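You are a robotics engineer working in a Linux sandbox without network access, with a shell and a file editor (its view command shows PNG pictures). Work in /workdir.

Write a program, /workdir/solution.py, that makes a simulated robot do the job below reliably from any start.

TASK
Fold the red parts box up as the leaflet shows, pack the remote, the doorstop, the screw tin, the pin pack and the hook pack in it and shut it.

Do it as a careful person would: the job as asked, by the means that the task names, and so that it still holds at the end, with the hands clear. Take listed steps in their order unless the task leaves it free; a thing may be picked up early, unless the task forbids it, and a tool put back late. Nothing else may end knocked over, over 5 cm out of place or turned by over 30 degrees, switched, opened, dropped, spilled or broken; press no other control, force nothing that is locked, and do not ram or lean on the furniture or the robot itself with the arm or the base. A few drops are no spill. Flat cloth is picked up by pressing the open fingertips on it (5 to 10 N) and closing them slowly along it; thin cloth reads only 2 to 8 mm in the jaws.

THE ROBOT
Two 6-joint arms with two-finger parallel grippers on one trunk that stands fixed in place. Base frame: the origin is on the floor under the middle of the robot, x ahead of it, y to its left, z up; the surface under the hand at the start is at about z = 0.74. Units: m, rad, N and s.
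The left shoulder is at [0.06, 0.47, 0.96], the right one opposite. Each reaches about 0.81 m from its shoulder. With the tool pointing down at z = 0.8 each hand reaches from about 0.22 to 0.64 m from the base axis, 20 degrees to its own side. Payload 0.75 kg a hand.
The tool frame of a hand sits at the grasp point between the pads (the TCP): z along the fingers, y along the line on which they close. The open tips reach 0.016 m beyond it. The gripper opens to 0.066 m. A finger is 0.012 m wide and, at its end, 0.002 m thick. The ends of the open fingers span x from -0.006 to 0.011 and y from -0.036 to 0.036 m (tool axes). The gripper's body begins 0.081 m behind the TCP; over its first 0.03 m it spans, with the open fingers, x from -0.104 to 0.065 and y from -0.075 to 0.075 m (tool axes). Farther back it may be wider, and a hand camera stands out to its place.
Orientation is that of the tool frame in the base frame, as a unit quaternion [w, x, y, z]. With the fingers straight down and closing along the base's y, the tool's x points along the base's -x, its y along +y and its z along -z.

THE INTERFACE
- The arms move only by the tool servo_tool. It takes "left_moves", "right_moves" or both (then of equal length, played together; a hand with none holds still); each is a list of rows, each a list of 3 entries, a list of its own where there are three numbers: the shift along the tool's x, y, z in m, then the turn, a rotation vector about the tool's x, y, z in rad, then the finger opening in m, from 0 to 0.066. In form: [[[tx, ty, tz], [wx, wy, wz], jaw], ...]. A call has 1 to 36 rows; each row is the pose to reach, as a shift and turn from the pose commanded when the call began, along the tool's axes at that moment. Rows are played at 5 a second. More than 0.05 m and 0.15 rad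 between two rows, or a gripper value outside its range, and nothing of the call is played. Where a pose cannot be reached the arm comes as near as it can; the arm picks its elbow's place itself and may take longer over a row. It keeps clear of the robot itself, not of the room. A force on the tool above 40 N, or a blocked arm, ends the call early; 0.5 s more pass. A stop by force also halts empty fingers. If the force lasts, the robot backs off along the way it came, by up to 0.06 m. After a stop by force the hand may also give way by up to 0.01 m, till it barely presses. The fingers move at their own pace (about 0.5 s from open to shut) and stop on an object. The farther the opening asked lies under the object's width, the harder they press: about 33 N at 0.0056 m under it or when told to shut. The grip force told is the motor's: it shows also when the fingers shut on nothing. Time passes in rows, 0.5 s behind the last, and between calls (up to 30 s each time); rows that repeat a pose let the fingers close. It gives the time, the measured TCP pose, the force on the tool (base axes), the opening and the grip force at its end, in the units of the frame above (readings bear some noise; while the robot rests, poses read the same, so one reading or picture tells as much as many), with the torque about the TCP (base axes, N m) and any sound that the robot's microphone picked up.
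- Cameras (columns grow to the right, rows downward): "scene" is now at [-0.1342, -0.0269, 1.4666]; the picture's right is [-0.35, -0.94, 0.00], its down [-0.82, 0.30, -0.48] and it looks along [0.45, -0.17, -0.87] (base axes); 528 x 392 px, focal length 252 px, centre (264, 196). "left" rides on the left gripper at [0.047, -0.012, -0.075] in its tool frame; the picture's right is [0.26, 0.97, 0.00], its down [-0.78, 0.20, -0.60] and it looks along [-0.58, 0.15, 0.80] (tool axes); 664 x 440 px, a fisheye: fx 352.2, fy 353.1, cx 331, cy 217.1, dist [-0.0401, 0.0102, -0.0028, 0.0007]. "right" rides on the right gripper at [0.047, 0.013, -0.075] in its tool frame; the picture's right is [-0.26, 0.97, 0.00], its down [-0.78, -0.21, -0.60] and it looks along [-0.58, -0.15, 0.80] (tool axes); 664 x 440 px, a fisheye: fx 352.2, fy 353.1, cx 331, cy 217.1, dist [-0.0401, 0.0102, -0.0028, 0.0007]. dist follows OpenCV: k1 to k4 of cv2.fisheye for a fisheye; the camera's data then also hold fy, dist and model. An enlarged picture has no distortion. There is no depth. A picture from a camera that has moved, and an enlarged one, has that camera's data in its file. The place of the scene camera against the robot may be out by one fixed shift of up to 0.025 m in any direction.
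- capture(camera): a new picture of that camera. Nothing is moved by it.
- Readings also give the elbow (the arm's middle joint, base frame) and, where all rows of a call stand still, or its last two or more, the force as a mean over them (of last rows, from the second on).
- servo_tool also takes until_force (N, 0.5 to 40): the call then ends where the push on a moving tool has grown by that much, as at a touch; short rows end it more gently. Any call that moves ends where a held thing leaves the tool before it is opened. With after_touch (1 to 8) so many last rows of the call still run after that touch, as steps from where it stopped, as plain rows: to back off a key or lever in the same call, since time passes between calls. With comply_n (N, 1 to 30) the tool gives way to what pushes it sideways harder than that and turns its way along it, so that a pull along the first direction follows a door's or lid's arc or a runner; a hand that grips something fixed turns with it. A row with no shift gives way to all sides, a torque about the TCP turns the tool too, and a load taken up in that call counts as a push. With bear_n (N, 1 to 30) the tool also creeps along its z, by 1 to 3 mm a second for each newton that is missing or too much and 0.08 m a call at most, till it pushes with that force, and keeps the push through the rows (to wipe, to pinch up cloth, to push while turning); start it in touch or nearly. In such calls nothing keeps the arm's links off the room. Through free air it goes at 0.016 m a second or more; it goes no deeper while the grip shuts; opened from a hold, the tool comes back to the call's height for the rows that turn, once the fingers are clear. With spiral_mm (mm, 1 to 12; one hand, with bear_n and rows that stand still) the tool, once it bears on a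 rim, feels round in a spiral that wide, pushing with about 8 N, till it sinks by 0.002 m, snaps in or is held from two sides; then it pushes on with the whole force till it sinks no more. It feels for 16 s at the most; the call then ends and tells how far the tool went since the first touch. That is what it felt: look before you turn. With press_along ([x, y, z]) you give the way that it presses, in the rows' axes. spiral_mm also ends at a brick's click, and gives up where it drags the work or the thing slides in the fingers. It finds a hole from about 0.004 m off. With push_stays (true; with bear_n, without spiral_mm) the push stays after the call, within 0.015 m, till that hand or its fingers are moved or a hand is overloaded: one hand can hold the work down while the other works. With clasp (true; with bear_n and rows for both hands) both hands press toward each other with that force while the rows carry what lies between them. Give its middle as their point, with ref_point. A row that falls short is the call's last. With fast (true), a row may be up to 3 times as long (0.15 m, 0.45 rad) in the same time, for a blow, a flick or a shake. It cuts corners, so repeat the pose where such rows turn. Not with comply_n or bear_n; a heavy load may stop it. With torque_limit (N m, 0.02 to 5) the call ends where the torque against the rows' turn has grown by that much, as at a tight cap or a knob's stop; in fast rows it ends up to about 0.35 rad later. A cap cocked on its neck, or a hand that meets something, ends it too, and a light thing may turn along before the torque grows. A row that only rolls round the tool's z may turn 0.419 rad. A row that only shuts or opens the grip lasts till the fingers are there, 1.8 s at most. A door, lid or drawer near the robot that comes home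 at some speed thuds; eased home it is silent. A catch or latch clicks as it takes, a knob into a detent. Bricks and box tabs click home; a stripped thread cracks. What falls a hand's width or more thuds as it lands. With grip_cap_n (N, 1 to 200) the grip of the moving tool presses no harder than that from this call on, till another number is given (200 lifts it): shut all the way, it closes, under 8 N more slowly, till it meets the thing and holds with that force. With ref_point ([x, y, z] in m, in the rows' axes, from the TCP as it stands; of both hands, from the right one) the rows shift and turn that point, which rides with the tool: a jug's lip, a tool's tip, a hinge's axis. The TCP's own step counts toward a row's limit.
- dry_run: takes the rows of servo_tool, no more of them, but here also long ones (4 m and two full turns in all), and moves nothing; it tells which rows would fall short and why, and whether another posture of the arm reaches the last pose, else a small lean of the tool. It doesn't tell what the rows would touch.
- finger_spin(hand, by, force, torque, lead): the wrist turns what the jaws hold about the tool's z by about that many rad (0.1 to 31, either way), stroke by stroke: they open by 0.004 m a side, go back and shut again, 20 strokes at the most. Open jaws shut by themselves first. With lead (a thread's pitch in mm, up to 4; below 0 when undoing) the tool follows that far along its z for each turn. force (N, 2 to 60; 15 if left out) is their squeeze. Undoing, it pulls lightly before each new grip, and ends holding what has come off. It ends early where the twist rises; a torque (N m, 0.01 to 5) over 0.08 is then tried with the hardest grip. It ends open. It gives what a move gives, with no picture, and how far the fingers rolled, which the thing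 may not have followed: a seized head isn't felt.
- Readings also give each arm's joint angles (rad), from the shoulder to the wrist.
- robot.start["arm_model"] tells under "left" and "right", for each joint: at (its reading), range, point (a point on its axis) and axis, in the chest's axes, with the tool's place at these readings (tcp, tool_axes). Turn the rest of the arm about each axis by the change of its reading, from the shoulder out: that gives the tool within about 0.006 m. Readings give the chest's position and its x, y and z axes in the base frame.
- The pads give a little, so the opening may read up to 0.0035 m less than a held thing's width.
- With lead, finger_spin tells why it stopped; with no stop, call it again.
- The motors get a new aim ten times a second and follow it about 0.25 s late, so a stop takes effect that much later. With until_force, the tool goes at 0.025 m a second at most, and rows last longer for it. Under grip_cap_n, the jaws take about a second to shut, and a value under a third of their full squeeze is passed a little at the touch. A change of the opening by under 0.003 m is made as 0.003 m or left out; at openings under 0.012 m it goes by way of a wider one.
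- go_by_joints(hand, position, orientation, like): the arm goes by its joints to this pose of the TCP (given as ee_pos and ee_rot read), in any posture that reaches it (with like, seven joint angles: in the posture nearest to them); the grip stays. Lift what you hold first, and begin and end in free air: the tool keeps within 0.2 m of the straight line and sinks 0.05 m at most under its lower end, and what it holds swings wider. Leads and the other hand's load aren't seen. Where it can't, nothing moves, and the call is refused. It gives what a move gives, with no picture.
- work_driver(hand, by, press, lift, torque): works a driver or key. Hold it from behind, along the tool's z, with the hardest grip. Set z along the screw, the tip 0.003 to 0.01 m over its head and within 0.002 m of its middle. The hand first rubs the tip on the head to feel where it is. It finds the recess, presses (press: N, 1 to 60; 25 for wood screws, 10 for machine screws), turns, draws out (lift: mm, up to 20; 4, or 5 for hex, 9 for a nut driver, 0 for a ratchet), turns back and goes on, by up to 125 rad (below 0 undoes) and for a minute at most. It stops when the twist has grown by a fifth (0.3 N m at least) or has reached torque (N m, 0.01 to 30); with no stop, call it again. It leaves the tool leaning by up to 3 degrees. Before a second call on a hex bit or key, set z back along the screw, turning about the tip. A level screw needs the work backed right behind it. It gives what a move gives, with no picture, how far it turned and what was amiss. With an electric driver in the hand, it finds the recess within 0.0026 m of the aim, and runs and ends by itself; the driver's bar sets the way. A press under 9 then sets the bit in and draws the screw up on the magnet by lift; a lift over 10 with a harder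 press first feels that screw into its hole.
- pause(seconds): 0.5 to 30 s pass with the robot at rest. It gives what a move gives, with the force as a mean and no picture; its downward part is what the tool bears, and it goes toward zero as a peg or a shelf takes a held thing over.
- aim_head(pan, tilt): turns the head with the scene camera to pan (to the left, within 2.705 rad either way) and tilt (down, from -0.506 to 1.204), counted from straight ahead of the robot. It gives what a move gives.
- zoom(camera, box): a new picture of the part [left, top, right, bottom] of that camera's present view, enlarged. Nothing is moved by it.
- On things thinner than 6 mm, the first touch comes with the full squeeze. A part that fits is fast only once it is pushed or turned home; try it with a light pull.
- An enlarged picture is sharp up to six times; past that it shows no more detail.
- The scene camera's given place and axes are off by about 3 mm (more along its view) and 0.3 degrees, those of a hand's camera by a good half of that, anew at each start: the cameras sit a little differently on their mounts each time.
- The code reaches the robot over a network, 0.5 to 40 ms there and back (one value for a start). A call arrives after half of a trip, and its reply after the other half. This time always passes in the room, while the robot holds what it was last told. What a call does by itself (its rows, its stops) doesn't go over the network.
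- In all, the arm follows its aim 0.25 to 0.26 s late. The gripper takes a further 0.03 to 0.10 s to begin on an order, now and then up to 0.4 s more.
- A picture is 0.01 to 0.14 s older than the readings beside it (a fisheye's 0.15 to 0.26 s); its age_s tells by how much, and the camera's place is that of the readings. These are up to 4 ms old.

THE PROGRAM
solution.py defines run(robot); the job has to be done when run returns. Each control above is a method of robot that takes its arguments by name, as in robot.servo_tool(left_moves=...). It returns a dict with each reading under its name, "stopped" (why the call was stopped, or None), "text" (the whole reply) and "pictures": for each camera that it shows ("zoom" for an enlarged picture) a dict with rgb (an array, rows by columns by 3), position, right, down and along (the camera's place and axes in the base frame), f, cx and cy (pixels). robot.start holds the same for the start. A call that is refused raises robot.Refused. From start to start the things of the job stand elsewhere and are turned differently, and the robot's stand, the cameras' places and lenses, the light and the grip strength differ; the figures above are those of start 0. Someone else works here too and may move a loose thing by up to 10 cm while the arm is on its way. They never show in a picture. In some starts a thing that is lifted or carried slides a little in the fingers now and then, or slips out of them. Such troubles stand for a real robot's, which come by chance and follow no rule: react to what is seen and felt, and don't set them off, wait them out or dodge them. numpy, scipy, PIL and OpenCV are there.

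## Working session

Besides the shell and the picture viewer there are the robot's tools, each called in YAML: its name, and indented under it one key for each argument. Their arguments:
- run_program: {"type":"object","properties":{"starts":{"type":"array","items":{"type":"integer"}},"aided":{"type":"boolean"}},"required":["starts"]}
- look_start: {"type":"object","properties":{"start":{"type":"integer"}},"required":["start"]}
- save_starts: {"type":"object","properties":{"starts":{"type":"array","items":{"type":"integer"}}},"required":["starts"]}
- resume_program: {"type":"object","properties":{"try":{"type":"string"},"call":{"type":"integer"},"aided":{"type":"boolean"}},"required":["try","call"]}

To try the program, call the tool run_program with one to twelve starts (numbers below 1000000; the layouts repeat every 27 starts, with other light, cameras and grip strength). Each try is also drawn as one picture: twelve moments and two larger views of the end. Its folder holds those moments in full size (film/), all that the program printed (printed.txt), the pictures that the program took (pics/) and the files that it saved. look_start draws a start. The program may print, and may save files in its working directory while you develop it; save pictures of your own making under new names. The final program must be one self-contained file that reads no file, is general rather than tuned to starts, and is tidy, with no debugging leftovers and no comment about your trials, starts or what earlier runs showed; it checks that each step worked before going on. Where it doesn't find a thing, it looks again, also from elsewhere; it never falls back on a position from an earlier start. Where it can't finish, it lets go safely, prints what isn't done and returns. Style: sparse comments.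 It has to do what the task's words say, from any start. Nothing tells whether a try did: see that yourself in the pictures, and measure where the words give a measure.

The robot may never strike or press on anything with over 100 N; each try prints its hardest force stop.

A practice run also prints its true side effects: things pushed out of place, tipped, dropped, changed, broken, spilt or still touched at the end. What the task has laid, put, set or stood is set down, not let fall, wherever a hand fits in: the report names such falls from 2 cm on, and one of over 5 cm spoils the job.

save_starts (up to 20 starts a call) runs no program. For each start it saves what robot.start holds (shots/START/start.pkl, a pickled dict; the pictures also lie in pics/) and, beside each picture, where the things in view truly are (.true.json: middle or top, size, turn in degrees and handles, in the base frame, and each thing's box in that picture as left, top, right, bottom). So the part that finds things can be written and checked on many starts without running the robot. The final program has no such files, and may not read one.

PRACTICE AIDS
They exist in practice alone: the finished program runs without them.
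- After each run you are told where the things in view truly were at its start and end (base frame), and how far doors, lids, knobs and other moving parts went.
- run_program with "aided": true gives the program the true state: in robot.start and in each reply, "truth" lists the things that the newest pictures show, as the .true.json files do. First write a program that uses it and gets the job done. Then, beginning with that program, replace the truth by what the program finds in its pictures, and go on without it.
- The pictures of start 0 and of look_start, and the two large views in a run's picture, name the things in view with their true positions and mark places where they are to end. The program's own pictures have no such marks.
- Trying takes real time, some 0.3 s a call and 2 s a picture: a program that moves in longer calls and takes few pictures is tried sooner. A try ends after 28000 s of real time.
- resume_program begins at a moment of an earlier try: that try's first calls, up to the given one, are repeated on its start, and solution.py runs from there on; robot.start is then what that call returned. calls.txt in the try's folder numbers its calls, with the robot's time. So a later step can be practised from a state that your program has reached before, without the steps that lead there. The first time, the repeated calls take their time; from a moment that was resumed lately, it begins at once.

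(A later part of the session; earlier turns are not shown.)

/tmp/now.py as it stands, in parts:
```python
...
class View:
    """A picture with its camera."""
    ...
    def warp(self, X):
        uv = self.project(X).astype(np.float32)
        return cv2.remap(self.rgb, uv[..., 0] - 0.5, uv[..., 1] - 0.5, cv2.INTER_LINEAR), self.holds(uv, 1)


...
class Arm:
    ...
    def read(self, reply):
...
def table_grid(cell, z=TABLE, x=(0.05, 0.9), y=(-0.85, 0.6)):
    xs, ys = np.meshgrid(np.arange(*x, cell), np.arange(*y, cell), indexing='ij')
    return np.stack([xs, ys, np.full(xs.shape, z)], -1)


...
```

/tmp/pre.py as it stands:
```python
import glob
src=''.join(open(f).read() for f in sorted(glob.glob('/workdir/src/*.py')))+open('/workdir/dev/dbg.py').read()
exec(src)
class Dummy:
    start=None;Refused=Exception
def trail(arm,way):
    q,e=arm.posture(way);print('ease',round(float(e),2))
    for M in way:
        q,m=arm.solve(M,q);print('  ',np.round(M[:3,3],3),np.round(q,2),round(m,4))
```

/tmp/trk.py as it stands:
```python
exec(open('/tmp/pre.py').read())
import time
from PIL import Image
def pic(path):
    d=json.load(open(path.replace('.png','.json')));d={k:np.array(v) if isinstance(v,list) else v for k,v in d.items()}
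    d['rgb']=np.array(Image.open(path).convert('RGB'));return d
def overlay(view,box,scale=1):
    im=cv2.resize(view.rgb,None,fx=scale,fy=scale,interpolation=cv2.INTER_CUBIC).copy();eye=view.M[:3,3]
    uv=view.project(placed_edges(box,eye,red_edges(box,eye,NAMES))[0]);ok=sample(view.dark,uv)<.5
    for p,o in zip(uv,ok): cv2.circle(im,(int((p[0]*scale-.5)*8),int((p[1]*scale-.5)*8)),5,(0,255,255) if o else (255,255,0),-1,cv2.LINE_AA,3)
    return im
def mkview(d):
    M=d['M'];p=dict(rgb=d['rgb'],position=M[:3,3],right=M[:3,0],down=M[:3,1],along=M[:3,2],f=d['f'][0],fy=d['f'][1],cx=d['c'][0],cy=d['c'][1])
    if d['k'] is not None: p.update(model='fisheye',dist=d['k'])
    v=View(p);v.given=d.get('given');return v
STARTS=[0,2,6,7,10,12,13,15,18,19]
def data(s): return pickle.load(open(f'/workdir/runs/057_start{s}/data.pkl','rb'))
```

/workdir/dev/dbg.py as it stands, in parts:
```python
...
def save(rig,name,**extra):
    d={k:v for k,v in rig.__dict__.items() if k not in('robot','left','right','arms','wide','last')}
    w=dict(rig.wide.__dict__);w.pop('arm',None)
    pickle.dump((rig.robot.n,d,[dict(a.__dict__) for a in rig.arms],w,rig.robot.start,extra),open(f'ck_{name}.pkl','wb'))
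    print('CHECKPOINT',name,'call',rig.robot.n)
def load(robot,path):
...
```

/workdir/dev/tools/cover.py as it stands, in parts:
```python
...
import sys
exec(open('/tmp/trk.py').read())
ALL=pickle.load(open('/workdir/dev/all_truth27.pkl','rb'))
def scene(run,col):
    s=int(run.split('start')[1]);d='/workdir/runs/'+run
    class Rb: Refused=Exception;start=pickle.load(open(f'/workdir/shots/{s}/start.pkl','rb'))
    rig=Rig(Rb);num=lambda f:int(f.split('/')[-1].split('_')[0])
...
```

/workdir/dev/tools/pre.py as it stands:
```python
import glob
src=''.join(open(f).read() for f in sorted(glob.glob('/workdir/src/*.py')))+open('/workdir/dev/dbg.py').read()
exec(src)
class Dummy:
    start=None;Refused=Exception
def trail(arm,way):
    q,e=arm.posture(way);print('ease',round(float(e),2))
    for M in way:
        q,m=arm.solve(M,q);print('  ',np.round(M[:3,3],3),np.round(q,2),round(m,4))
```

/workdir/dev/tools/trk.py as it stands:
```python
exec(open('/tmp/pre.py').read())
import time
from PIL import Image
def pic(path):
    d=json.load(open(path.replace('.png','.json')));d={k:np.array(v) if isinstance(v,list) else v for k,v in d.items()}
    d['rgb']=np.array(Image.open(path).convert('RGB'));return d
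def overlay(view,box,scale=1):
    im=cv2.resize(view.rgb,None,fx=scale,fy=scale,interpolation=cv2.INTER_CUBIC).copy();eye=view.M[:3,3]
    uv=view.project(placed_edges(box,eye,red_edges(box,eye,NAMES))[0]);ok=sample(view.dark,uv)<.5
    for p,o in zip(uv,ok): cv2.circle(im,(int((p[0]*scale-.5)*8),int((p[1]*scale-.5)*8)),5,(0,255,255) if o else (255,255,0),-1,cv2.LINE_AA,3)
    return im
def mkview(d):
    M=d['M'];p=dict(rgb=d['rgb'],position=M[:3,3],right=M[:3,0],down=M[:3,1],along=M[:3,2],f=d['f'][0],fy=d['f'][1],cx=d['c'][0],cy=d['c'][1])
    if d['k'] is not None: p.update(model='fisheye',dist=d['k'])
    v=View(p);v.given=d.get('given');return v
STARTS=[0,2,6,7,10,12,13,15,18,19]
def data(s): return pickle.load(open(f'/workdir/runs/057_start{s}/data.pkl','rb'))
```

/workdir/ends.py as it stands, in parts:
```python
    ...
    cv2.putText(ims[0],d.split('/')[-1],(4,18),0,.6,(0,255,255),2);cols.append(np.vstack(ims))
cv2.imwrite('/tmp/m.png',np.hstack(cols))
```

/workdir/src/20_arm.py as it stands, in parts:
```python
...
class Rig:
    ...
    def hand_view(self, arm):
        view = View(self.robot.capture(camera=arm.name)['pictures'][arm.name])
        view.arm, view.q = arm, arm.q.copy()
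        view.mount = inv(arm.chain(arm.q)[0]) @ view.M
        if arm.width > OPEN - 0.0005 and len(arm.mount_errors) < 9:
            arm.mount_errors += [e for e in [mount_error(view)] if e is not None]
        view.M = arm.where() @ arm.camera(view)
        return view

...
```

run_program:
  starts: [24,4,19]
  aided: true

```text
start 24: the program ran to its end; ended at 1254 s after 758 calls; force stops 3, the hardest at 40 N; side effects: none; picture: runs/088_start24/film.png
truly, at the start (base frame, m): red parts box middle [0.45, -0.306, 0.741], turned -172.0 degrees; remote middle [0.402, -0.046, 0.749], turned -82.0 degrees; red parts box inside top [0.451, -0.308, 0.743], turned -172.0 degrees; doorstop middle [0.301, 0.023, 0.751], turned 2.0 degrees; screw tin middle [0.396, 0.057, 0.75], turned -113.0 degrees; pin pack middle [0.599, 0.118, 0.75], turned -94.0 degrees; hook pack middle [0.578, -0.057, 0.75], turned 74.0 degrees; top hub middle [0.33, 0.19, 0.756], turned 90.0 degrees; red parts box right front ear middle [0.308, -0.207, 0.741], turned to -0.0 degrees (shut 90.0, open 0.0); red parts box front wall middle [0.434, -0.189, 0.741], turned to -0.0 degrees (shut 90.0, open 0.0); red parts box wall top middle [0.43, -0.159, 0.741], turned to -0.0 degrees (shut 90.0, open 0.0); red parts box inner wall middle [0.426, -0.13, 0.741], turned to -0.0 degrees (shut 90.0, open 0.0); red parts box right side middle [0.323, -0.323, 0.741], turned to 0.0 degrees (shut 90.0, open 0.0); new brake middle [0.44, 0.19, 0.756], turned 90.0 degrees; narrow film roll middle [0.54, 0.19, 0.79], turned 90.0 degrees; tension knob middle [0.33, 0.28, 0.752], turned 90.0 degrees
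truly, at the end (base frame, m): red parts box middle [0.38, -0.179, 0.741], turned 180.0 degrees; remote middle [0.439, -0.184, 0.752], turned -179.0 degrees; red parts box inside top [0.38, -0.181, 0.743], turned 180.0 degrees; doorstop middle [0.384, -0.16, 0.754], turned 91.0 degrees; screw tin middle [0.389, -0.227, 0.755], turned -27.0 degrees; pin pack middle [0.599, 0.118, 0.75], turned -94.0 degrees; hook pack middle [0.327, -0.221, 0.753], turned -1.0 degrees; worn brake middle [0.33, 0.375, 0.756], turned 90.0 degrees; red parts box lid flap middle [0.379, -0.505, 0.762], turned to 69.5 degrees (shut 90.0, open 0.0); tension knob middle [0.33, 0.28, 0.752], turned 90.0 degrees; red parts box right lid wing middle [0.284, -0.414, 0.762], turned to 95.8 degrees (shut 90.0, open 0.0); red parts box lid middle [0.379, -0.411, 0.742], turned to -0.0 degrees (shut 90.0, open 0.0); top hub middle [0.33, 0.19, 0.756], turned 90.0 degrees; film dispenser stand middle [0.455, 0.325, 0.817], turned -90.0 degrees; red parts box left lid wing middle [0.475, -0.415, 0.762], turned to 93.8 degrees (shut 90.0, open 0.0); scrap tray middle [0.48, 0.478, 0.754], turned -90.0 degrees
truly, parts that move: red parts box right front ear turns from 90 (shut) to 0 (open) degrees: -0 at the start, -14.4 to 150 on the way, 89.6 at the end; red parts box front wall turns from 90 (shut) to 0 (open) degrees: -0 at the start, -2.3 to 91.1 on the way, 89.6 at the end; red parts box wall top turns from 90 (shut) to 0 (open) degrees: -0 at the start, -0.2 to 80 on the way, 78.5 at the end; red parts box inner wall turns from 90 (shut) to 0 (open) degrees: -0 at the start, -0 to 154.9 on the way, 100.6 at the end; red parts box right side turns from 90 (shut) to 0 (open) degrees: 0 at the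 start, 0 to 141.6 on the way, 88.6 at the end; red parts box left front ear turns from 90 (shut) to 0 (open) degrees: -0 at the start, -7.5 to 149.5 on the way, 89.9 at the end; red parts box right back ear turns from 90 (shut) to 0 (open) degrees: 0 at the start, -14.4 to 154.4 on the way, 88.2 at the end; red parts box back wall turns from 90 (shut) to 0 (open) degrees: -0 at the start, -1.3 to 0.1 on the way, 0 at the end
  t=1169 r tip [405.8  56.5 743. ] off [-2.7 -1.8 -3. ] rot [-0.6  0.4  0.1] F [ 6.3 11.8  1.9] w 0.0488 7.9
set      t=1180 r tip [ 394.4 -227.5  748. ] off [-0.1 -0.   3. ] rot [-0.   0.  -0.4] F [-5.1 -3.4  9.9] w 0.0488 7.4
   TRUE screw tin [0.384, -0.227, 0.755] -31.0 3
   locate 0.95 [ 0.395 -0.179] 0.0 near=87 nbe=90 far=89 fbe=90 | T [0.383, -0.179, 0.741] 0/0 fw=94 flap=70 nw=96
   look remote 0.95 [ 0.454 -0.182  0.743] 92
   look doorstop 0.88 [ 0.397 -0.16   0.743] 90
   look screw tin 1.0 [ 0.396 -0.227  0.743] -6
   look pin pack 0.96 [0.609 0.12  0.74 ] 176
   look hook pack 1.0 [ 0.59  -0.055  0.74 ] 166
PLAN hook pack right
   hand sees hook pack 0.88 [ 1. -1.  0.] -1.2 z [ 0.62 -0.02 -0.79]
   hand sees hook pack 0.86 [-6.  -0.5  0. ] -0.5 z [ 0.62 -0.02 -0.79]
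down     t=1198 r tip [597.1 -55.5 751.8] off [1.  1.2 3.3] rot [ 0.3 -0.3  0.2] F [-4.7 -5.5  3.4] w 0.0655 0.2
grip     t=1201 r tip [597.8 -55.2 751.5] off [1.7 1.5 3. ] rot [ 0.5 -0.8 -0. ] F [-12.3 -13.9   4.4] w 0.0445 7.9
set      t=1211 r tip [357.6  -8.7 752.1] off [2.  1.8 1.7] rot [ 0.4 -0.1 -0.4] F [-2.  -4.2  1.7] w 0.0439 7.8
   TRUE hook pack [0.34, -0.008, 0.751] 76.0 1
   locate 0.95 [ 0.395 -0.179] 0.0 near=87 nbe=90 far=89 fbe=90 | T [0.383, -0.179, 0.741] 0/0 fw=94 flap=70 nw=96
   look remote 0.96 [ 0.454 -0.183  0.743] 92
   look doorstop 0.9 [ 0.397 -0.16   0.743] 91
   look screw tin 1.0 [ 0.396 -0.227  0.743] -6
   look pin pack 1.0 [0.609 0.121 0.74 ] 176
   look hook pack 1.0 [ 0.35  -0.008  0.74 ] 167
PLAN hook pack right
   hand sees hook pack 1.0 [-0.5 -1.   0. ] -0.8 z [ 0.  0. -1.]
   hand sees hook pack 1.0 [-0.5 -1.   0. ] -0.8 z [ 0.  0. -1.]
down     t=1230 r tip [346.2  -8.2 741.6] off [ 0.5 -0.6 -2.4] rot [-0.1  0.1 -0.1] F [ 3.4  4.2 -2.7] w 0.0641 0.0
grip     t=1233 r tip [345.1  -8.3 741.8] off [-0.5 -0.7 -2.2] rot [-0.2  0.1  0.1] F [1.  1.2 0.1] w 0.0416 8.2
set      t=1243 r tip [ 340.  -217.4  744.9] off [ 0.2 -2.1  1.1] rot [-0.4 -0.1 -0.2] F [-1.2 -2.3 11.8] w 0.0418 7.9
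   TRUE hook pack [0.329, -0.221, 0.753] -1.0 0
   locate 0.95 [ 0.392 -0.18 ] -0.0 near=88 nbe=90 far=89 fbe=90 | T [0.38, -0.179, 0.741] 0/0 fw=94 flap=70 nw=96
   look remote 0.89 [ 0.452 -0.184  0.743] 92
   look doorstop 0.9 [ 0.395 -0.16   0.743] 92
   look screw tin 1.0 [ 0.401 -0.227  0.743] -6
   look pin pack 1.0 [0.609 0.121 0.74 ] 176
   look hook pack 0.99 [ 0.339 -0.22   0.743] 90
Given up: not packed: pin pack. Not done: pack the things, shut the lid.

start 4: the program ran to its end; ended at 1526 s after 959 calls; force stops 0; side effects: none; picture: runs/088_start4/film.png
truly, at the start (base frame, m): red parts box middle [0.404, -0.175, 0.741], turned 174.0 degrees; remote middle [0.368, 0.081, 0.749], turned 91.0 degrees; red parts box inside top [0.404, -0.177, 0.743], turned 174.0 degrees; doorstop middle [0.33, 0.168, 0.751], turned -145.0 degrees; screw tin middle [0.478, 0.163, 0.75], turned -118.0 degrees; pin pack middle [0.584, 0.048, 0.75], turned 72.0 degrees; hook pack middle [0.697, 0.181, 0.75], turned 92.0 degrees; red parts box right side middle [0.277, -0.162, 0.741], turned to 0.0 degrees (shut 90.0, open 0.0); red parts box right front ear middle [0.289, -0.045, 0.741], turned to -0.0 degrees (shut 90.0, open 0.0); red parts box front wall middle [0.416, -0.057, 0.741], turned to -0.0 degrees (shut 90.0, open 0.0); red parts box right back ear middle [0.265, -0.279, 0.741], turned to 0.0 degrees (shut 90.0, open 0.0); red parts box back wall middle [0.393, -0.293, 0.741], turned to -0.0 degrees (shut 90.0, open 0.0); red parts box wall top middle [0.419, -0.027, 0.741], turned to -0.0 degrees (shut 90.0, open 0.0); red parts box inner wall middle [0.422, 0.002, 0.741], turned to -0.0 degrees (shut 90.0, open 0.0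); red parts box left side middle [0.532, -0.188, 0.741], turned to 0.0 degrees (shut 90.0, open 0.0); red parts box left front ear middle [0.544, -0.071, 0.741], turned to -0.0 degrees (shut 90.0, open 0.0)
truly, at the end (base frame, m): red parts box middle [0.394, -0.173, 0.741], turned -180.0 degrees; red parts box inside top [0.394, -0.175, 0.743], turned -180.0 degrees; hook pack middle [0.342, -0.215, 0.753], turned 0.0 degrees; tension knob middle [0.33, 0.43, 0.752], turned 90.0 degrees; top hub middle [0.33, 0.34, 0.756], turned 90.0 degrees; worn brake middle [0.33, 0.525, 0.756], turned 90.0 degrees; new brake middle [0.44, 0.34, 0.756], turned 90.0 degrees; film dispenser stand middle [0.455, 0.475, 0.817], turned -90.0 degrees; narrow film roll middle [0.54, 0.34, 0.79], turned 90.0 degrees
truly, parts that move: red parts box right side turns from 90 (shut) to 0 (open) degrees: 0 at the start, 0 to 143.2 on the way, 88.6 at the end; red parts box right front ear turns from 90 (shut) to 0 (open) degrees: -0 at the start, -19.4 to 149.6 on the way, 89.6 at the end; red parts box front wall turns from 90 (shut) to 0 (open) degrees: -0 at the start, -2.1 to 91.8 on the way, 89.6 at the end; red parts box right back ear turns from 90 (shut) to 0 (open) degrees: 0 at the start, -19.3 to 155.3 on the way, 90.4 at the end; red parts box back wall turns from 90 (shut) to 0 (open) degrees: -0 at the start, -1 to 90.4 on the way, 89.4 at the end; red parts box wall top turns from 90 (shut) to 0 (open) degrees: -0 at the start, -0.2 to 80.6 on the way, 79 at the end; red parts box inner wall turns from 90 (shut) to 0 (open) degrees: -0 at the start, -0 to 154.9 on the way, 100.1 at the end; red parts box left side turns from 90 (shut) to 0 (open) degrees: 0 at the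 start, 0 to 136.3 on the way, 89.3 at the end
p=79
   tuck [68.  90.1  2. ] -0.1 [-0.9 -0.9 -1.5]       [0.394, -0.173, 0.741] 0/0 back=90 fbe=90 ffe=90 flap=92 front=90 inner=100 lid=69 nbe=90 top=79
   tuck [ 68.  100.1   2.5] -1.4 [-2.9 -2.1 -1.3]       [0.394, -0.173, 0.741] 0/0 back=90 fbe=90 ffe=90 flap=107 front=90 inner=100 lid=69 nbe=90 top=79
   tuck [ 68.  110.    2.7] -1.2 [-2.4 -1.9  0.4]       [0.394, -0.173, 0.741] 0/0 back=90 fbe=90 ffe=90 flap=114 front=90 inner=100 lid=67 nbe=90 top=79
   tuck [ 68.  110.    2.1] -1.3 [-2.3 -2.   0.4]       [0.394, -0.173, 0.741] 0/0 back=90 fbe=90 ffe=90 flap=114 front=90 inner=100 lid=67 nbe=90 top=79
   tuck [ 72.  110.    1.4] -0.7 [-2.3 -1.7  2.4]       [0.394, -0.173, 0.741] 0/0 back=90 fbe=90 ffe=90 flap=112 front=90 inner=100 lid=71 nbe=90 top=79
   tuck [ 76.  110.    0.9] 0.4 [-1.7 -1.3  0.9]       [0.394, -0.173, 0.741] 0/0 back=89 fbe=90 ffe=90 flap=111 front=90 inner=100 lid=78 nbe=90 top=79
   tuck [ 79.  110.    0.7] 1.7 [-2.  -0.1  0.8]       [0.394, -0.173, 0.741] 0/0 back=89 fbe=90 ffe=90 flap=108 front=90 inner=100 lid=81 nbe=90 top=79
eased    t=1498 l tip [ 3.9 72.2 72.8] off [ 0.9 -0.7  0.9] rot [-0.2 -0.4 -0.1] F [-8.1 10.5  2.9] w 0.0283 0.5
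       [0.394, -0.173, 0.741] 0/0 back=89 fbe=90 ffe=90 flap=95 front=90 inner=100 lid=81 nbe=90 top=79
on lid   t=1504 r tip [11.1 27.  78.2] off [ 1.1 -0.1  1.3] rot [ 0.3 -0.2  0. ] F [-3.1 -3.   2.8] w 0.0501 0.1
       [0.394, -0.173, 0.741] 0/0 far=89 ffe=90 fw=91 flap=94 front=90 inner=100 lid=82 nfe=90 top=79
press    t=1507 r tip [11.2 27.6 73.9] off [ 1.2 -0.   0.2] rot [ 0.  -0.3  0. ] F [-0.3 -1.7  5. ] w 0.0501 0.0
       [0.394, -0.173, 0.741] 0/0 far=89 ffe=90 fw=91 flap=94 front=90 inner=100 lid=84 nw=92 top=79
press    t=1508 r tip [11.2 28.3 68.4] off [ 1.2 -0.2  0. ] rot [ 0.  -0.2 -0.1] F [1.3 0.2 4.9] w 0.0501 0.1
       [0.394, -0.173, 0.741] 0/0 far=89 ffe=90 fw=91 flap=92 front=90 inner=100 lid=86 nw=92 top=79
press    t=1510 r tip [11.3 28.5 62.5] off [ 1.3 -0.4 -0.5] rot [ 0.  -0.3 -0.1] F [ 1.8 -0.7  5.3] w 0.0501 0.3
       [0.394, -0.173, 0.741] 0/0 far=89 ffe=90 fw=91 flap=91 front=90 inner=100 lid=89 nw=92 top=79
press    t=1511 r tip [10.8 28.5 57.1] off [ 0.8 -0.8 -0.5] rot [-0.  -0.  -0.3] F [2.6 0.2 5.5] w 0.0501 0.0
       [0.394, -0.173, 0.741] 0/0 far=89 ffe=90 fw=91 flap=89 front=90 inner=100 lid=91 nfe=90 top=79
   locate 0.96 [ 0.391 -0.174] 0.4 back=89 lid=90 near=88 nbe=91 far=90 fbe=90 | T [0.394, -0.173, 0.741] 0/0 
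CHECKPOINT shut_box call 959

start 19: the program ran to its end; ended at 1320 s after 827 calls; force stops 1, the hardest at 40 N; side effects: crib screws on the floor; picture: runs/088_start19/film.png
truly, at the start (base frame, m): red parts box middle [0.441, -0.247, 0.741], turned 169.0 degrees; remote middle [0.45, 0.066, 0.749], turned -110.0 degrees; red parts box inside top [0.441, -0.248, 0.743], turned 169.0 degrees; doorstop middle [0.382, 0.22, 0.751], turned -3.0 degrees; screw tin middle [0.588, 0.097, 0.75], turned -43.0 degrees; pin pack middle [0.325, -0.024, 0.75], turned -90.0 degrees; hook pack middle [0.528, 0.203, 0.75], turned 85.0 degrees; red parts box right side middle [0.315, -0.221, 0.741], turned to 0.0 degrees (shut 90.0, open 0.0); red parts box right front ear middle [0.339, -0.106, 0.741], turned to -0.0 degrees (shut 90.0, open 0.0); red parts box front wall middle [0.464, -0.131, 0.741], turned to -0.0 degrees (shut 90.0, open 0.0); red parts box wall top middle [0.47, -0.101, 0.741], turned to -0.0 degrees (shut 90.0, open 0.0); red parts box right back ear middle [0.292, -0.336, 0.741], turned to 0.0 degrees (shut 90.0, open 0.0); red parts box inner wall middle [0.476, -0.073, 0.741], turned to -0.0 degrees (shut 90.0, open 0.0); top hub middle [0.38, 0.29, 0.756], turned 90.0 degrees; red parts box back wall middle [0.417, -0.362, 0.741], turned to -0.0 degrees (shut 90.0, open 0.0); red parts box left side middle [0.566, -0.272, 0.741], turned to 0.0 degrees (shut 90.0, open 0.0)
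truly, at the end (base frame, m): red parts box middle [0.389, -0.183, 0.741], turned -180.0 degrees; remote middle [0.444, -0.185, 0.752], turned -180.0 degrees; red parts box inside top [0.389, -0.185, 0.743], turned -180.0 degrees; doorstop middle [0.39, -0.161, 0.754], turned -90.0 degrees; screw tin middle [0.241, 0.036, 0.01], turned 178.0 degrees; pin pack middle [0.335, -0.151, 0.753], turned -180.0 degrees; hook pack middle [0.337, -0.222, 0.753], turned 0.0 degrees; red parts box lid flap middle [0.391, -0.508, 0.763], turned to 71.8 degrees (shut 90.0, open 0.0); tension knob middle [0.38, 0.38, 0.752], turned 90.0 degrees; worn brake middle [0.38, 0.475, 0.756], turned 90.0 degrees; red parts box right lid wing middle [0.295, -0.418, 0.762], turned to 93.5 degrees (shut 90.0, open 0.0); top hub middle [0.38, 0.29, 0.756], turned 90.0 degrees; red parts box lid middle [0.391, -0.414, 0.741], turned to -0.0 degrees (shut 90.0, open 0.0); red parts box left lid wing middle [0.487, -0.417, 0.762], turned to 92.9 degrees (shut 90.0, open 0.0); film dispenser stand middle [0.505, 0.425, 0.817], turned -90.0 degrees; new brake middle [0.49, 0.29, 0.756], turned 90.0 degrees
truly, parts that move: red parts box right side turns from 90 (shut) to 0 (open) degrees: 0 at the start, 0 to 137.8 on the way, 88.6 at the end; red parts box right front ear turns from 90 (shut) to 0 (open) degrees: -0 at the start, -6.6 to 148.5 on the way, 89.8 at the end; red parts box front wall turns from 90 (shut) to 0 (open) degrees: -0 at the start, -1 to 91.9 on the way, 89.6 at the end; red parts box wall top turns from 90 (shut) to 0 (open) degrees: -0 at the start, -0.2 to 80.1 on the way, 79.6 at the end; red parts box right back ear turns from 90 (shut) to 0 (open) degrees: 0 at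 the start, -6.6 to 155.6 on the way, 88.9 at the end; red parts box inner wall turns from 90 (shut) to 0 (open) degrees: -0 at the start, -0 to 155 on the way, 99.5 at the end; red parts box back wall turns from 90 (shut) to 0 (open) degrees: -0 at the start, -0.9 to 0.1 on the way, 0 at the end; red parts box left side turns from 90 (shut) to 0 (open) degrees: 0 at the start, 0 to 141.3 on the way, 88.6 at the end
w=94
   look remote 0.9 [ 0.446 -0.179  0.743] 89
   look doorstop 0.92 [ 0.395 -0.157  0.743] -90
   look screw tin 0.47 [ 0.505 -0.301  0.74 ] -6
   look screw tin 0.36 [ 0.344 -0.155  0.743] -6
   look screw tin 0.58 [0.518 0.335 0.74 ] -6
   look screw tin 0.55 [0.386 0.296 0.74 ] -6
   look screw tin 0.5 [0.325 0.003 0.74 ] -6
   look pin pack 0.82 [ 0.338 -0.147  0.743] 91
   look hook pack 0.98 [0.334 0.006 0.74 ] 146
PLAN hook pack right
   hand sees hook pack 1.0 [-1. -1.  0.] -0.8 z [ 0.  0. -1.]
   hand sees hook pack 1.0 [-1. -1.  0.] 0.0 z [ 0.  0. -1.]
down     t=1260 r tip [329.6   6.7 742.7] off [-0.6 -0.  -1.3] rot [ 0.2 -0.2  0.2] F [-0.8 -1.7  2. ] w 0.066 0.1
grip     t=1264 r tip [327.9   4.9 740.6] off [-2.3 -1.9 -3.4] rot [-0.3  0.4  0. ] F [-3.  -6.5  1.4] w 0.0418 7.5
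set      t=1274 r tip [ 340.2 -213.5  744. ] off [0.8 1.8 1.4] rot [ 0.1 -0.  -0.3] F [1.6 0.5 2.8] w 0.0418 7.3
   TRUE hook pack [0.339, -0.222, 0.754] 0.0 0
   locate 0.96 [ 0.392 -0.179] 0.6 near=87 nbe=89 far=89 fbe=89 | T [0.389, -0.183, 0.741] 0/0 fw=93 flap=72 nw=94
   look remote 0.8 [ 0.445 -0.18   0.743] 90
   look doorstop 0.88 [ 0.394 -0.157  0.743] -89
   look screw tin 0.53 [ 0.302 -0.061  0.74 ] -6
   look screw tin 0.47 [ 0.503 -0.302  0.74 ] -6
   look screw tin 0.34 [ 0.343 -0.155  0.743] -6
   look screw tin 0.58 [0.518 0.335 0.74 ] -6
   look screw tin 0.5 [ 0.756 -0.002  0.74 ] -6
   look screw tin 0.54 [0.386 0.296 0.74 ] -6
   look pin pack 0.84 [ 0.337 -0.147  0.743] 91
   look hook pack 0.94 [ 0.34  -0.218  0.743] 91
   look screw tin 0.53 [ 0.235 -0.05   0.74 ] -6
   look screw tin 0.4 [ 0.332 -0.155  0.743] -6
   look screw tin 0.39 [ 0.373 -0.049  0.74 ] -6
   look screw tin 0.43 [ 0.341 -0.142  0.743] -6
   look screw tin 0.42 [ 0.345 -0.225  0.743] -6
   look screw tin 0.51 [ 0.198 -0.048  0.74 ] -6
   look screw tin 0.64 [0.755 0.001 0.74 ] -6
   look screw tin 0.61 [ 0.857 -0.104  0.74 ] -6
   look screw tin 0.54 [ 0.727 -0.128  0.74 ] -6
   look screw tin 0.65 [0.51  0.337 0.74 ] -6
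   look screw tin 0.58 [0.619 0.343 0.74 ] -6
   look screw tin 0.55 [0.387 0.288 0.74 ] -6
   look screw tin 0.67 [ 0.757 -0.     0.74 ] -6
   look screw tin 0.56 [ 0.747 -0.043  0.74 ] -6
   look screw tin 0.43 [ 0.653 -0.226  0.74 ] -6
   look screw tin 0.54 [ 0.697 -0.276  0.74 ] -6
   look screw tin 0.46 [ 0.51  -0.327  0.74 ] -6
   look screw tin 0.44 [ 0.646 -0.254  0.74 ] -6
Given up: not packed: screw tin. Not done: pack the things, shut the lid.
```

```bash
cd /workdir; ls runs | tail -5; awk '/CHECKPOINT fold_lid_edges/{f=1} f' runs/088_start19/printed.txt | grep -v '^\s*$' | grep -v 'look \(remote\|doorstop\|pin\|hook\)' | cut -c1-200 | head -70
```

```text
085_start25
085_start26
088_start19
088_start24
088_start4
CHECKPOINT fold_lid_edges call 530
STEP the box is not in place 0 t=984
   locate 0.96 [ 0.392 -0.179] 0.2 near=87 nbe=89 far=89 fbe=89 | T [0.389, -0.183, 0.742] 0/0 fw=93 flap=72 nw=94
   locate 0.96 [ 0.392 -0.179] 0.2 near=87 nbe=89 far=89 fbe=89 | T [0.389, -0.183, 0.742] 0/0 fw=93 flap=72 nw=94
   look screw tin 0.49 [ 0.502 -0.302  0.74 ] -6
   look screw tin 0.37 [ 0.368 -0.062  0.74 ] -6
   look screw tin 1.0 [0.589 0.104 0.74 ] -6
PLAN screw tin left
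   hand sees screw tin 0.82 [-2.   2.5  0. ] -12.5 z [ 0.19 -0.24 -0.95]
   hand sees screw tin 0.7 [-2.  4.  0.] -0.5 z [ 0.19 -0.24 -0.95]
down     t=1024 l tip [588.5 102.9 743.8] off [-1.2  0.9 -2.3] rot [0.2 0.4 0. ] F [-9.1  5.  -1.4] w 0.066 0.1
grip     t=1027 l tip [589.  102.3 744.7] off [-0.6  0.3 -1.3] rot [ 0.1  0.2 -0. ] F [-8.1  5.   0.2] w 0.0487 8.4
set      t=1037 l tip [289.7  43.7 746.7] off [ 0.7 -1.4  3. ] rot [-0.3 -0.1 -0.3] F [-5.1  7.7  7.6] w 0.0487 8.0
   TRUE screw tin [0.289, 0.042, 0.751] -93.0 1
NOTE 573 heard: thud, thud ['heard', 'stops so far']
   locate 0.96 [ 0.392 -0.179] 0.2 near=87 nbe=89 far=89 fbe=89 | T [0.389, -0.183, 0.742] 0/0 fw=93 flap=72 nw=94
   look screw tin 0.31 [0.301 0.045 0.74 ] -6
   look screw tin 0.51 [ 0.502 -0.301  0.74 ] -6
   look screw tin 0.39 [ 0.36  -0.061  0.74 ] -6
   look screw tin 0.6 [0.518 0.335 0.74 ] -6
   look screw tin 0.51 [ 0.756 -0.002  0.74 ] -6
   look screw tin 0.54 [0.387 0.296 0.74 ] -6
PLAN pin pack right
   hand sees pin pack 0.93 [-1.  -0.5  0. ] 0.8 z [ 0.  0. -1.]
   hand sees pin pack 0.99 [-1.5 -0.5  0. ] 0.8 z [ 0.  0. -1.]
down     t=1061 r tip [329.1 -19.9 744.2] off [-0.4  0.6  0.2] rot [0.1 0.1 0.3] F [0.2 1.4 4.4] w 0.066 0.1
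grip     t=1065 r tip [327.8 -21.  740.7] off [-1.7 -0.5 -3.3] rot [0.1 0.3 0.3] F [1.5 3.3 1.8] w 0.0394 7.6
set      t=1074 r tip [ 336.7 -149.1  743.7] off [0.2 0.1 1. ] rot [0.1 0.  0. ] F [-1.   0.  10.2] w 0.0394 7.8
   TRUE pin pack [0.334, -0.15, 0.753] 180.0 0
   locate 0.96 [ 0.39  -0.179] 0.4 near=87 nbe=89 far=89 fbe=89 | T [0.387, -0.183, 0.741] 0/0 fw=93 flap=72 nw=94
   look screw tin 0.54 [ 0.302 -0.061  0.74 ] -6
   look screw tin 0.47 [ 0.501 -0.302  0.74 ] -6
   look screw tin 0.37 [ 0.341 -0.154  0.743] -6
   look screw tin 0.52 [ 0.727 -0.133  0.74 ] -6
   look screw tin 0.59 [0.519 0.334 0.74 ] -6
   look screw tin 0.55 [0.386 0.296 0.74 ] -6
PLAN remote left
   hand sees remote 0.84 [0.5 1.5 0. ] 0.0 z [ 0.  0. -1.]
   hand sees remote 0.84 [1. 1. 0.] 0.0 z [ 0.  0. -1.]
down     t=1098 l tip [444.9  73.1 743.4] off [-1.4  0.2 -0.6] rot [ 0.1  0.2 -0.1] F [-1.1  1.4  3.4] w 0.0648 0.1
grip     t=1101 l tip [445.2  73.4 742.7] off [-1.   0.6 -1.3] rot [ 0.1  0.1 -0.1] F [ 5.5 -5.   3.5] w 0.0397 8.4
set      t=1106 l tip [326.4  12.2 747.2] off [-0.2  0.1  5.6] rot [-0.3 -0.1 -0.1] F [-4.   6.6 10.9] w 0.0397 8.4
   TRUE remote [0.33, 0.004, 0.749] -124.0 0
   locate 0.96 [ 0.39  -0.179] 0.4 near=87 nbe=89 far=89 fbe=89 | T [0.387, -0.183, 0.741] 0/0 fw=93 flap=72 nw=94
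   look screw tin 0.48 [ 0.501 -0.301  0.74 ] -6
   look screw tin 0.36 [ 0.33  -0.154  0.743] -6
   look screw tin 0.45 [ 0.39  -0.061  0.74 ] -6
   look screw tin 0.51 [ 0.727 -0.133  0.74 ] -6
   look screw tin 0.59 [0.519 0.335 0.74 ] -6
   look screw tin 0.54 [0.387 0.296 0.74 ] -6
PLAN remote right
   hand sees remote 0.81 [ 0.  -0.5  0. ] 1.0 z [ 0.  0. -1.]
   hand sees remote 0.81 [ 2. -2.  0.] 1.0 z [ 0.  0. -1.]
down     t=1129 r tip [328.3   8.9 744.4] off [ 1.1 -0.4  0.4] rot [ 0.3 -0.2 -0.4] F [1.  2.8 4.2] w 0.066 0.1
grip     t=1132 r tip [327.7   8.1 743.3] off [ 0.5 -1.1 -0.7] rot [ 0.1 -0.1 -0.3] F [-3.6 -7.1  3.8] w 0.0397 7.9
set      t=1141 r tip [ 446.9 -177.2  746.7] off [0.9 1.3 1.4] rot [ 0.2 -0.3  0. ] F [ 0.5 -0.3  5.1] w 0.0397 7.5
   TRUE remote [0.445, -0.184, 0.752] -179.0 0
   locate 0.96 [ 0.394 -0.179] 0.6 near=87 nbe=89 far=89 fbe=89 | T [0.391, -0.182, 0.741] 0/0 fw=93 flap=72 nw=94
   look screw tin 0.46 [ 0.505 -0.302  0.74 ] -6
   look screw tin 0.37 [ 0.344 -0.154  0.743] -6
   look screw tin 0.53 [ 0.727 -0.133  0.74 ] -6
   look screw tin 0.59 [0.518 0.335 0.74 ] -6
   look screw tin 0.54 [0.386 0.296 0.74 ] -6
PLAN doorstop left
   hand sees doorstop 0.84 [ 1.  -0.5  0. ] 0.0 z [-0.17  0.01 -0.98]
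   hand sees doorstop 0.83 [ 1.5 -0.5  0. ] -0.8 z [-0.17  0.01 -0.98]
down     t=1160 l tip [396.6 223.6 743.8] off [-1.6 -0.7  0. ] rot [-0.2  0.2  0.1] F [-0.6  1.4  3.9] w 0.0518 0.0
grip     t=1163 l tip [396.  223.7 741.9] off [-2.2 -0.6 -1.8] rot [ 0.1  0.2 -0.1] F [-5.7  3.4  2.8] w 0.035 7.6
set      t=1172 l tip [344.8   6.  741.2] off [0.9 2.5 0.3] rot [ 0.6 -0.1  0.4] F [-4.6  7.1  6.7] w 0.035 6.8
   TRUE doorstop [0.331, 0.008, 0.751] -25.0 1
```

View /workdir/runs/088_start19/film.png

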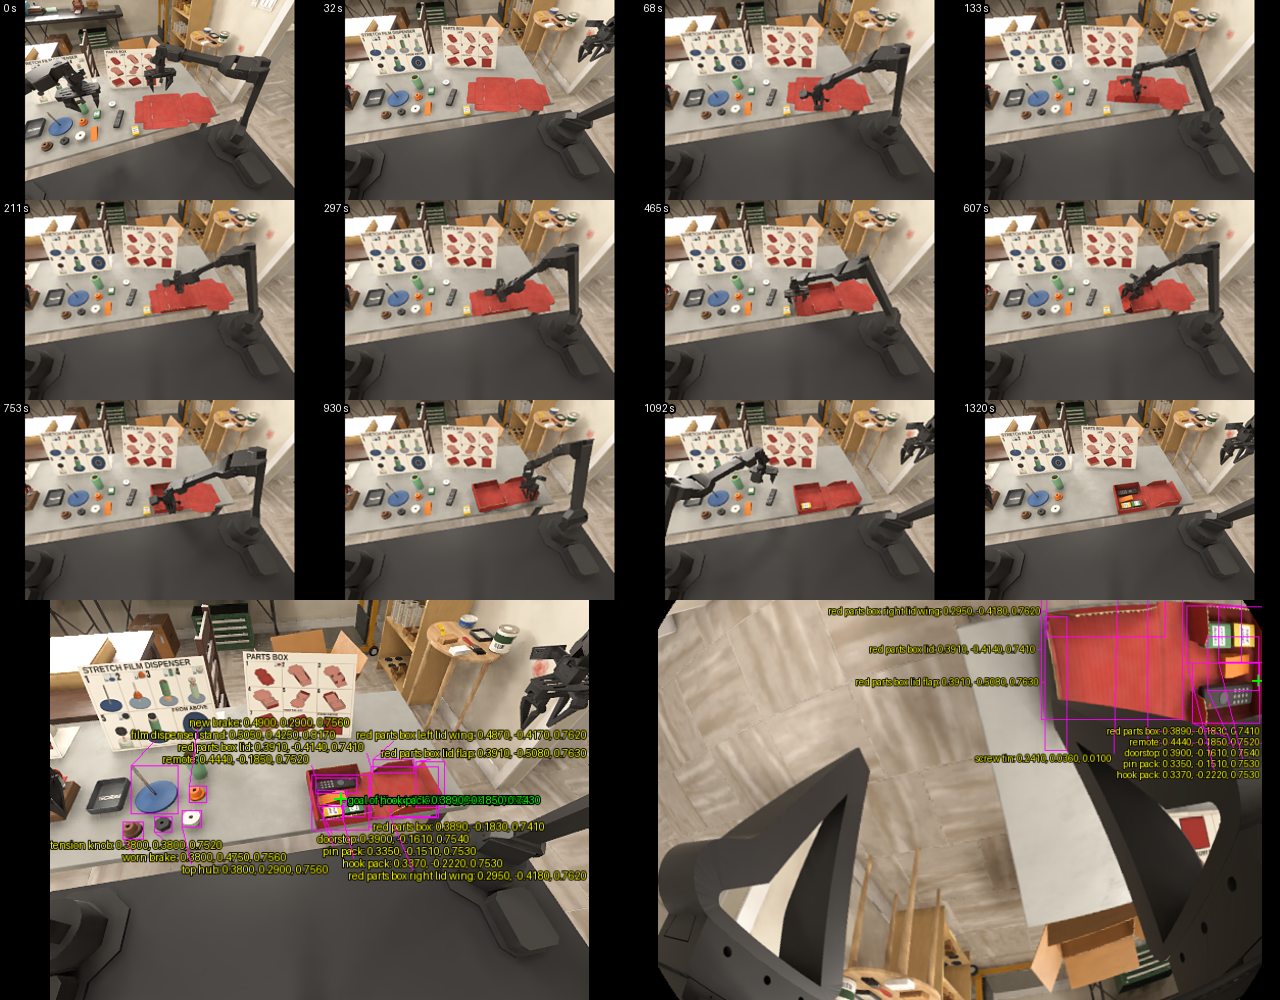

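```bash
cd /workdir && cat > /tmp/r6.py <<'E'
exec(open('/tmp/trk.py').read())
ALL=pickle.load(open('/workdir/dev/all_truth27.pkl','rb'))
tiles=[]
for s in range(27):
    st=pickle.load(open(f'/workdir/shots/{s}/start.pkl','rb'));v=View(st['pictures']['scene'])
    g=table_grid(.002,x=(.16,.42),y=(-.7,.4));im=np.ascontiguousarray(v.warp(g)[0][::-1,::-1])
    for x in(.25,.3): cv2.line(im,(0,int((.42-x)/.002)),(25,int((.42-x)/.002)),(0,255,255))
    hub=[t['centre'][0] for n,t in ALL[s].items() if n in('top hub','tension knob')]
    cv2.putText(im,f'{s} {hub[:1]}',(30,16),0,.55,(255,255,0),2);tiles.append(im)
Image.fromarray(np.vstack([np.hstack(tiles[i:i+3]) for i in range(0,27,3)])).save('/tmp/m.png')
E
python3 /tmp/r6.py
```

```text
(no output)
```

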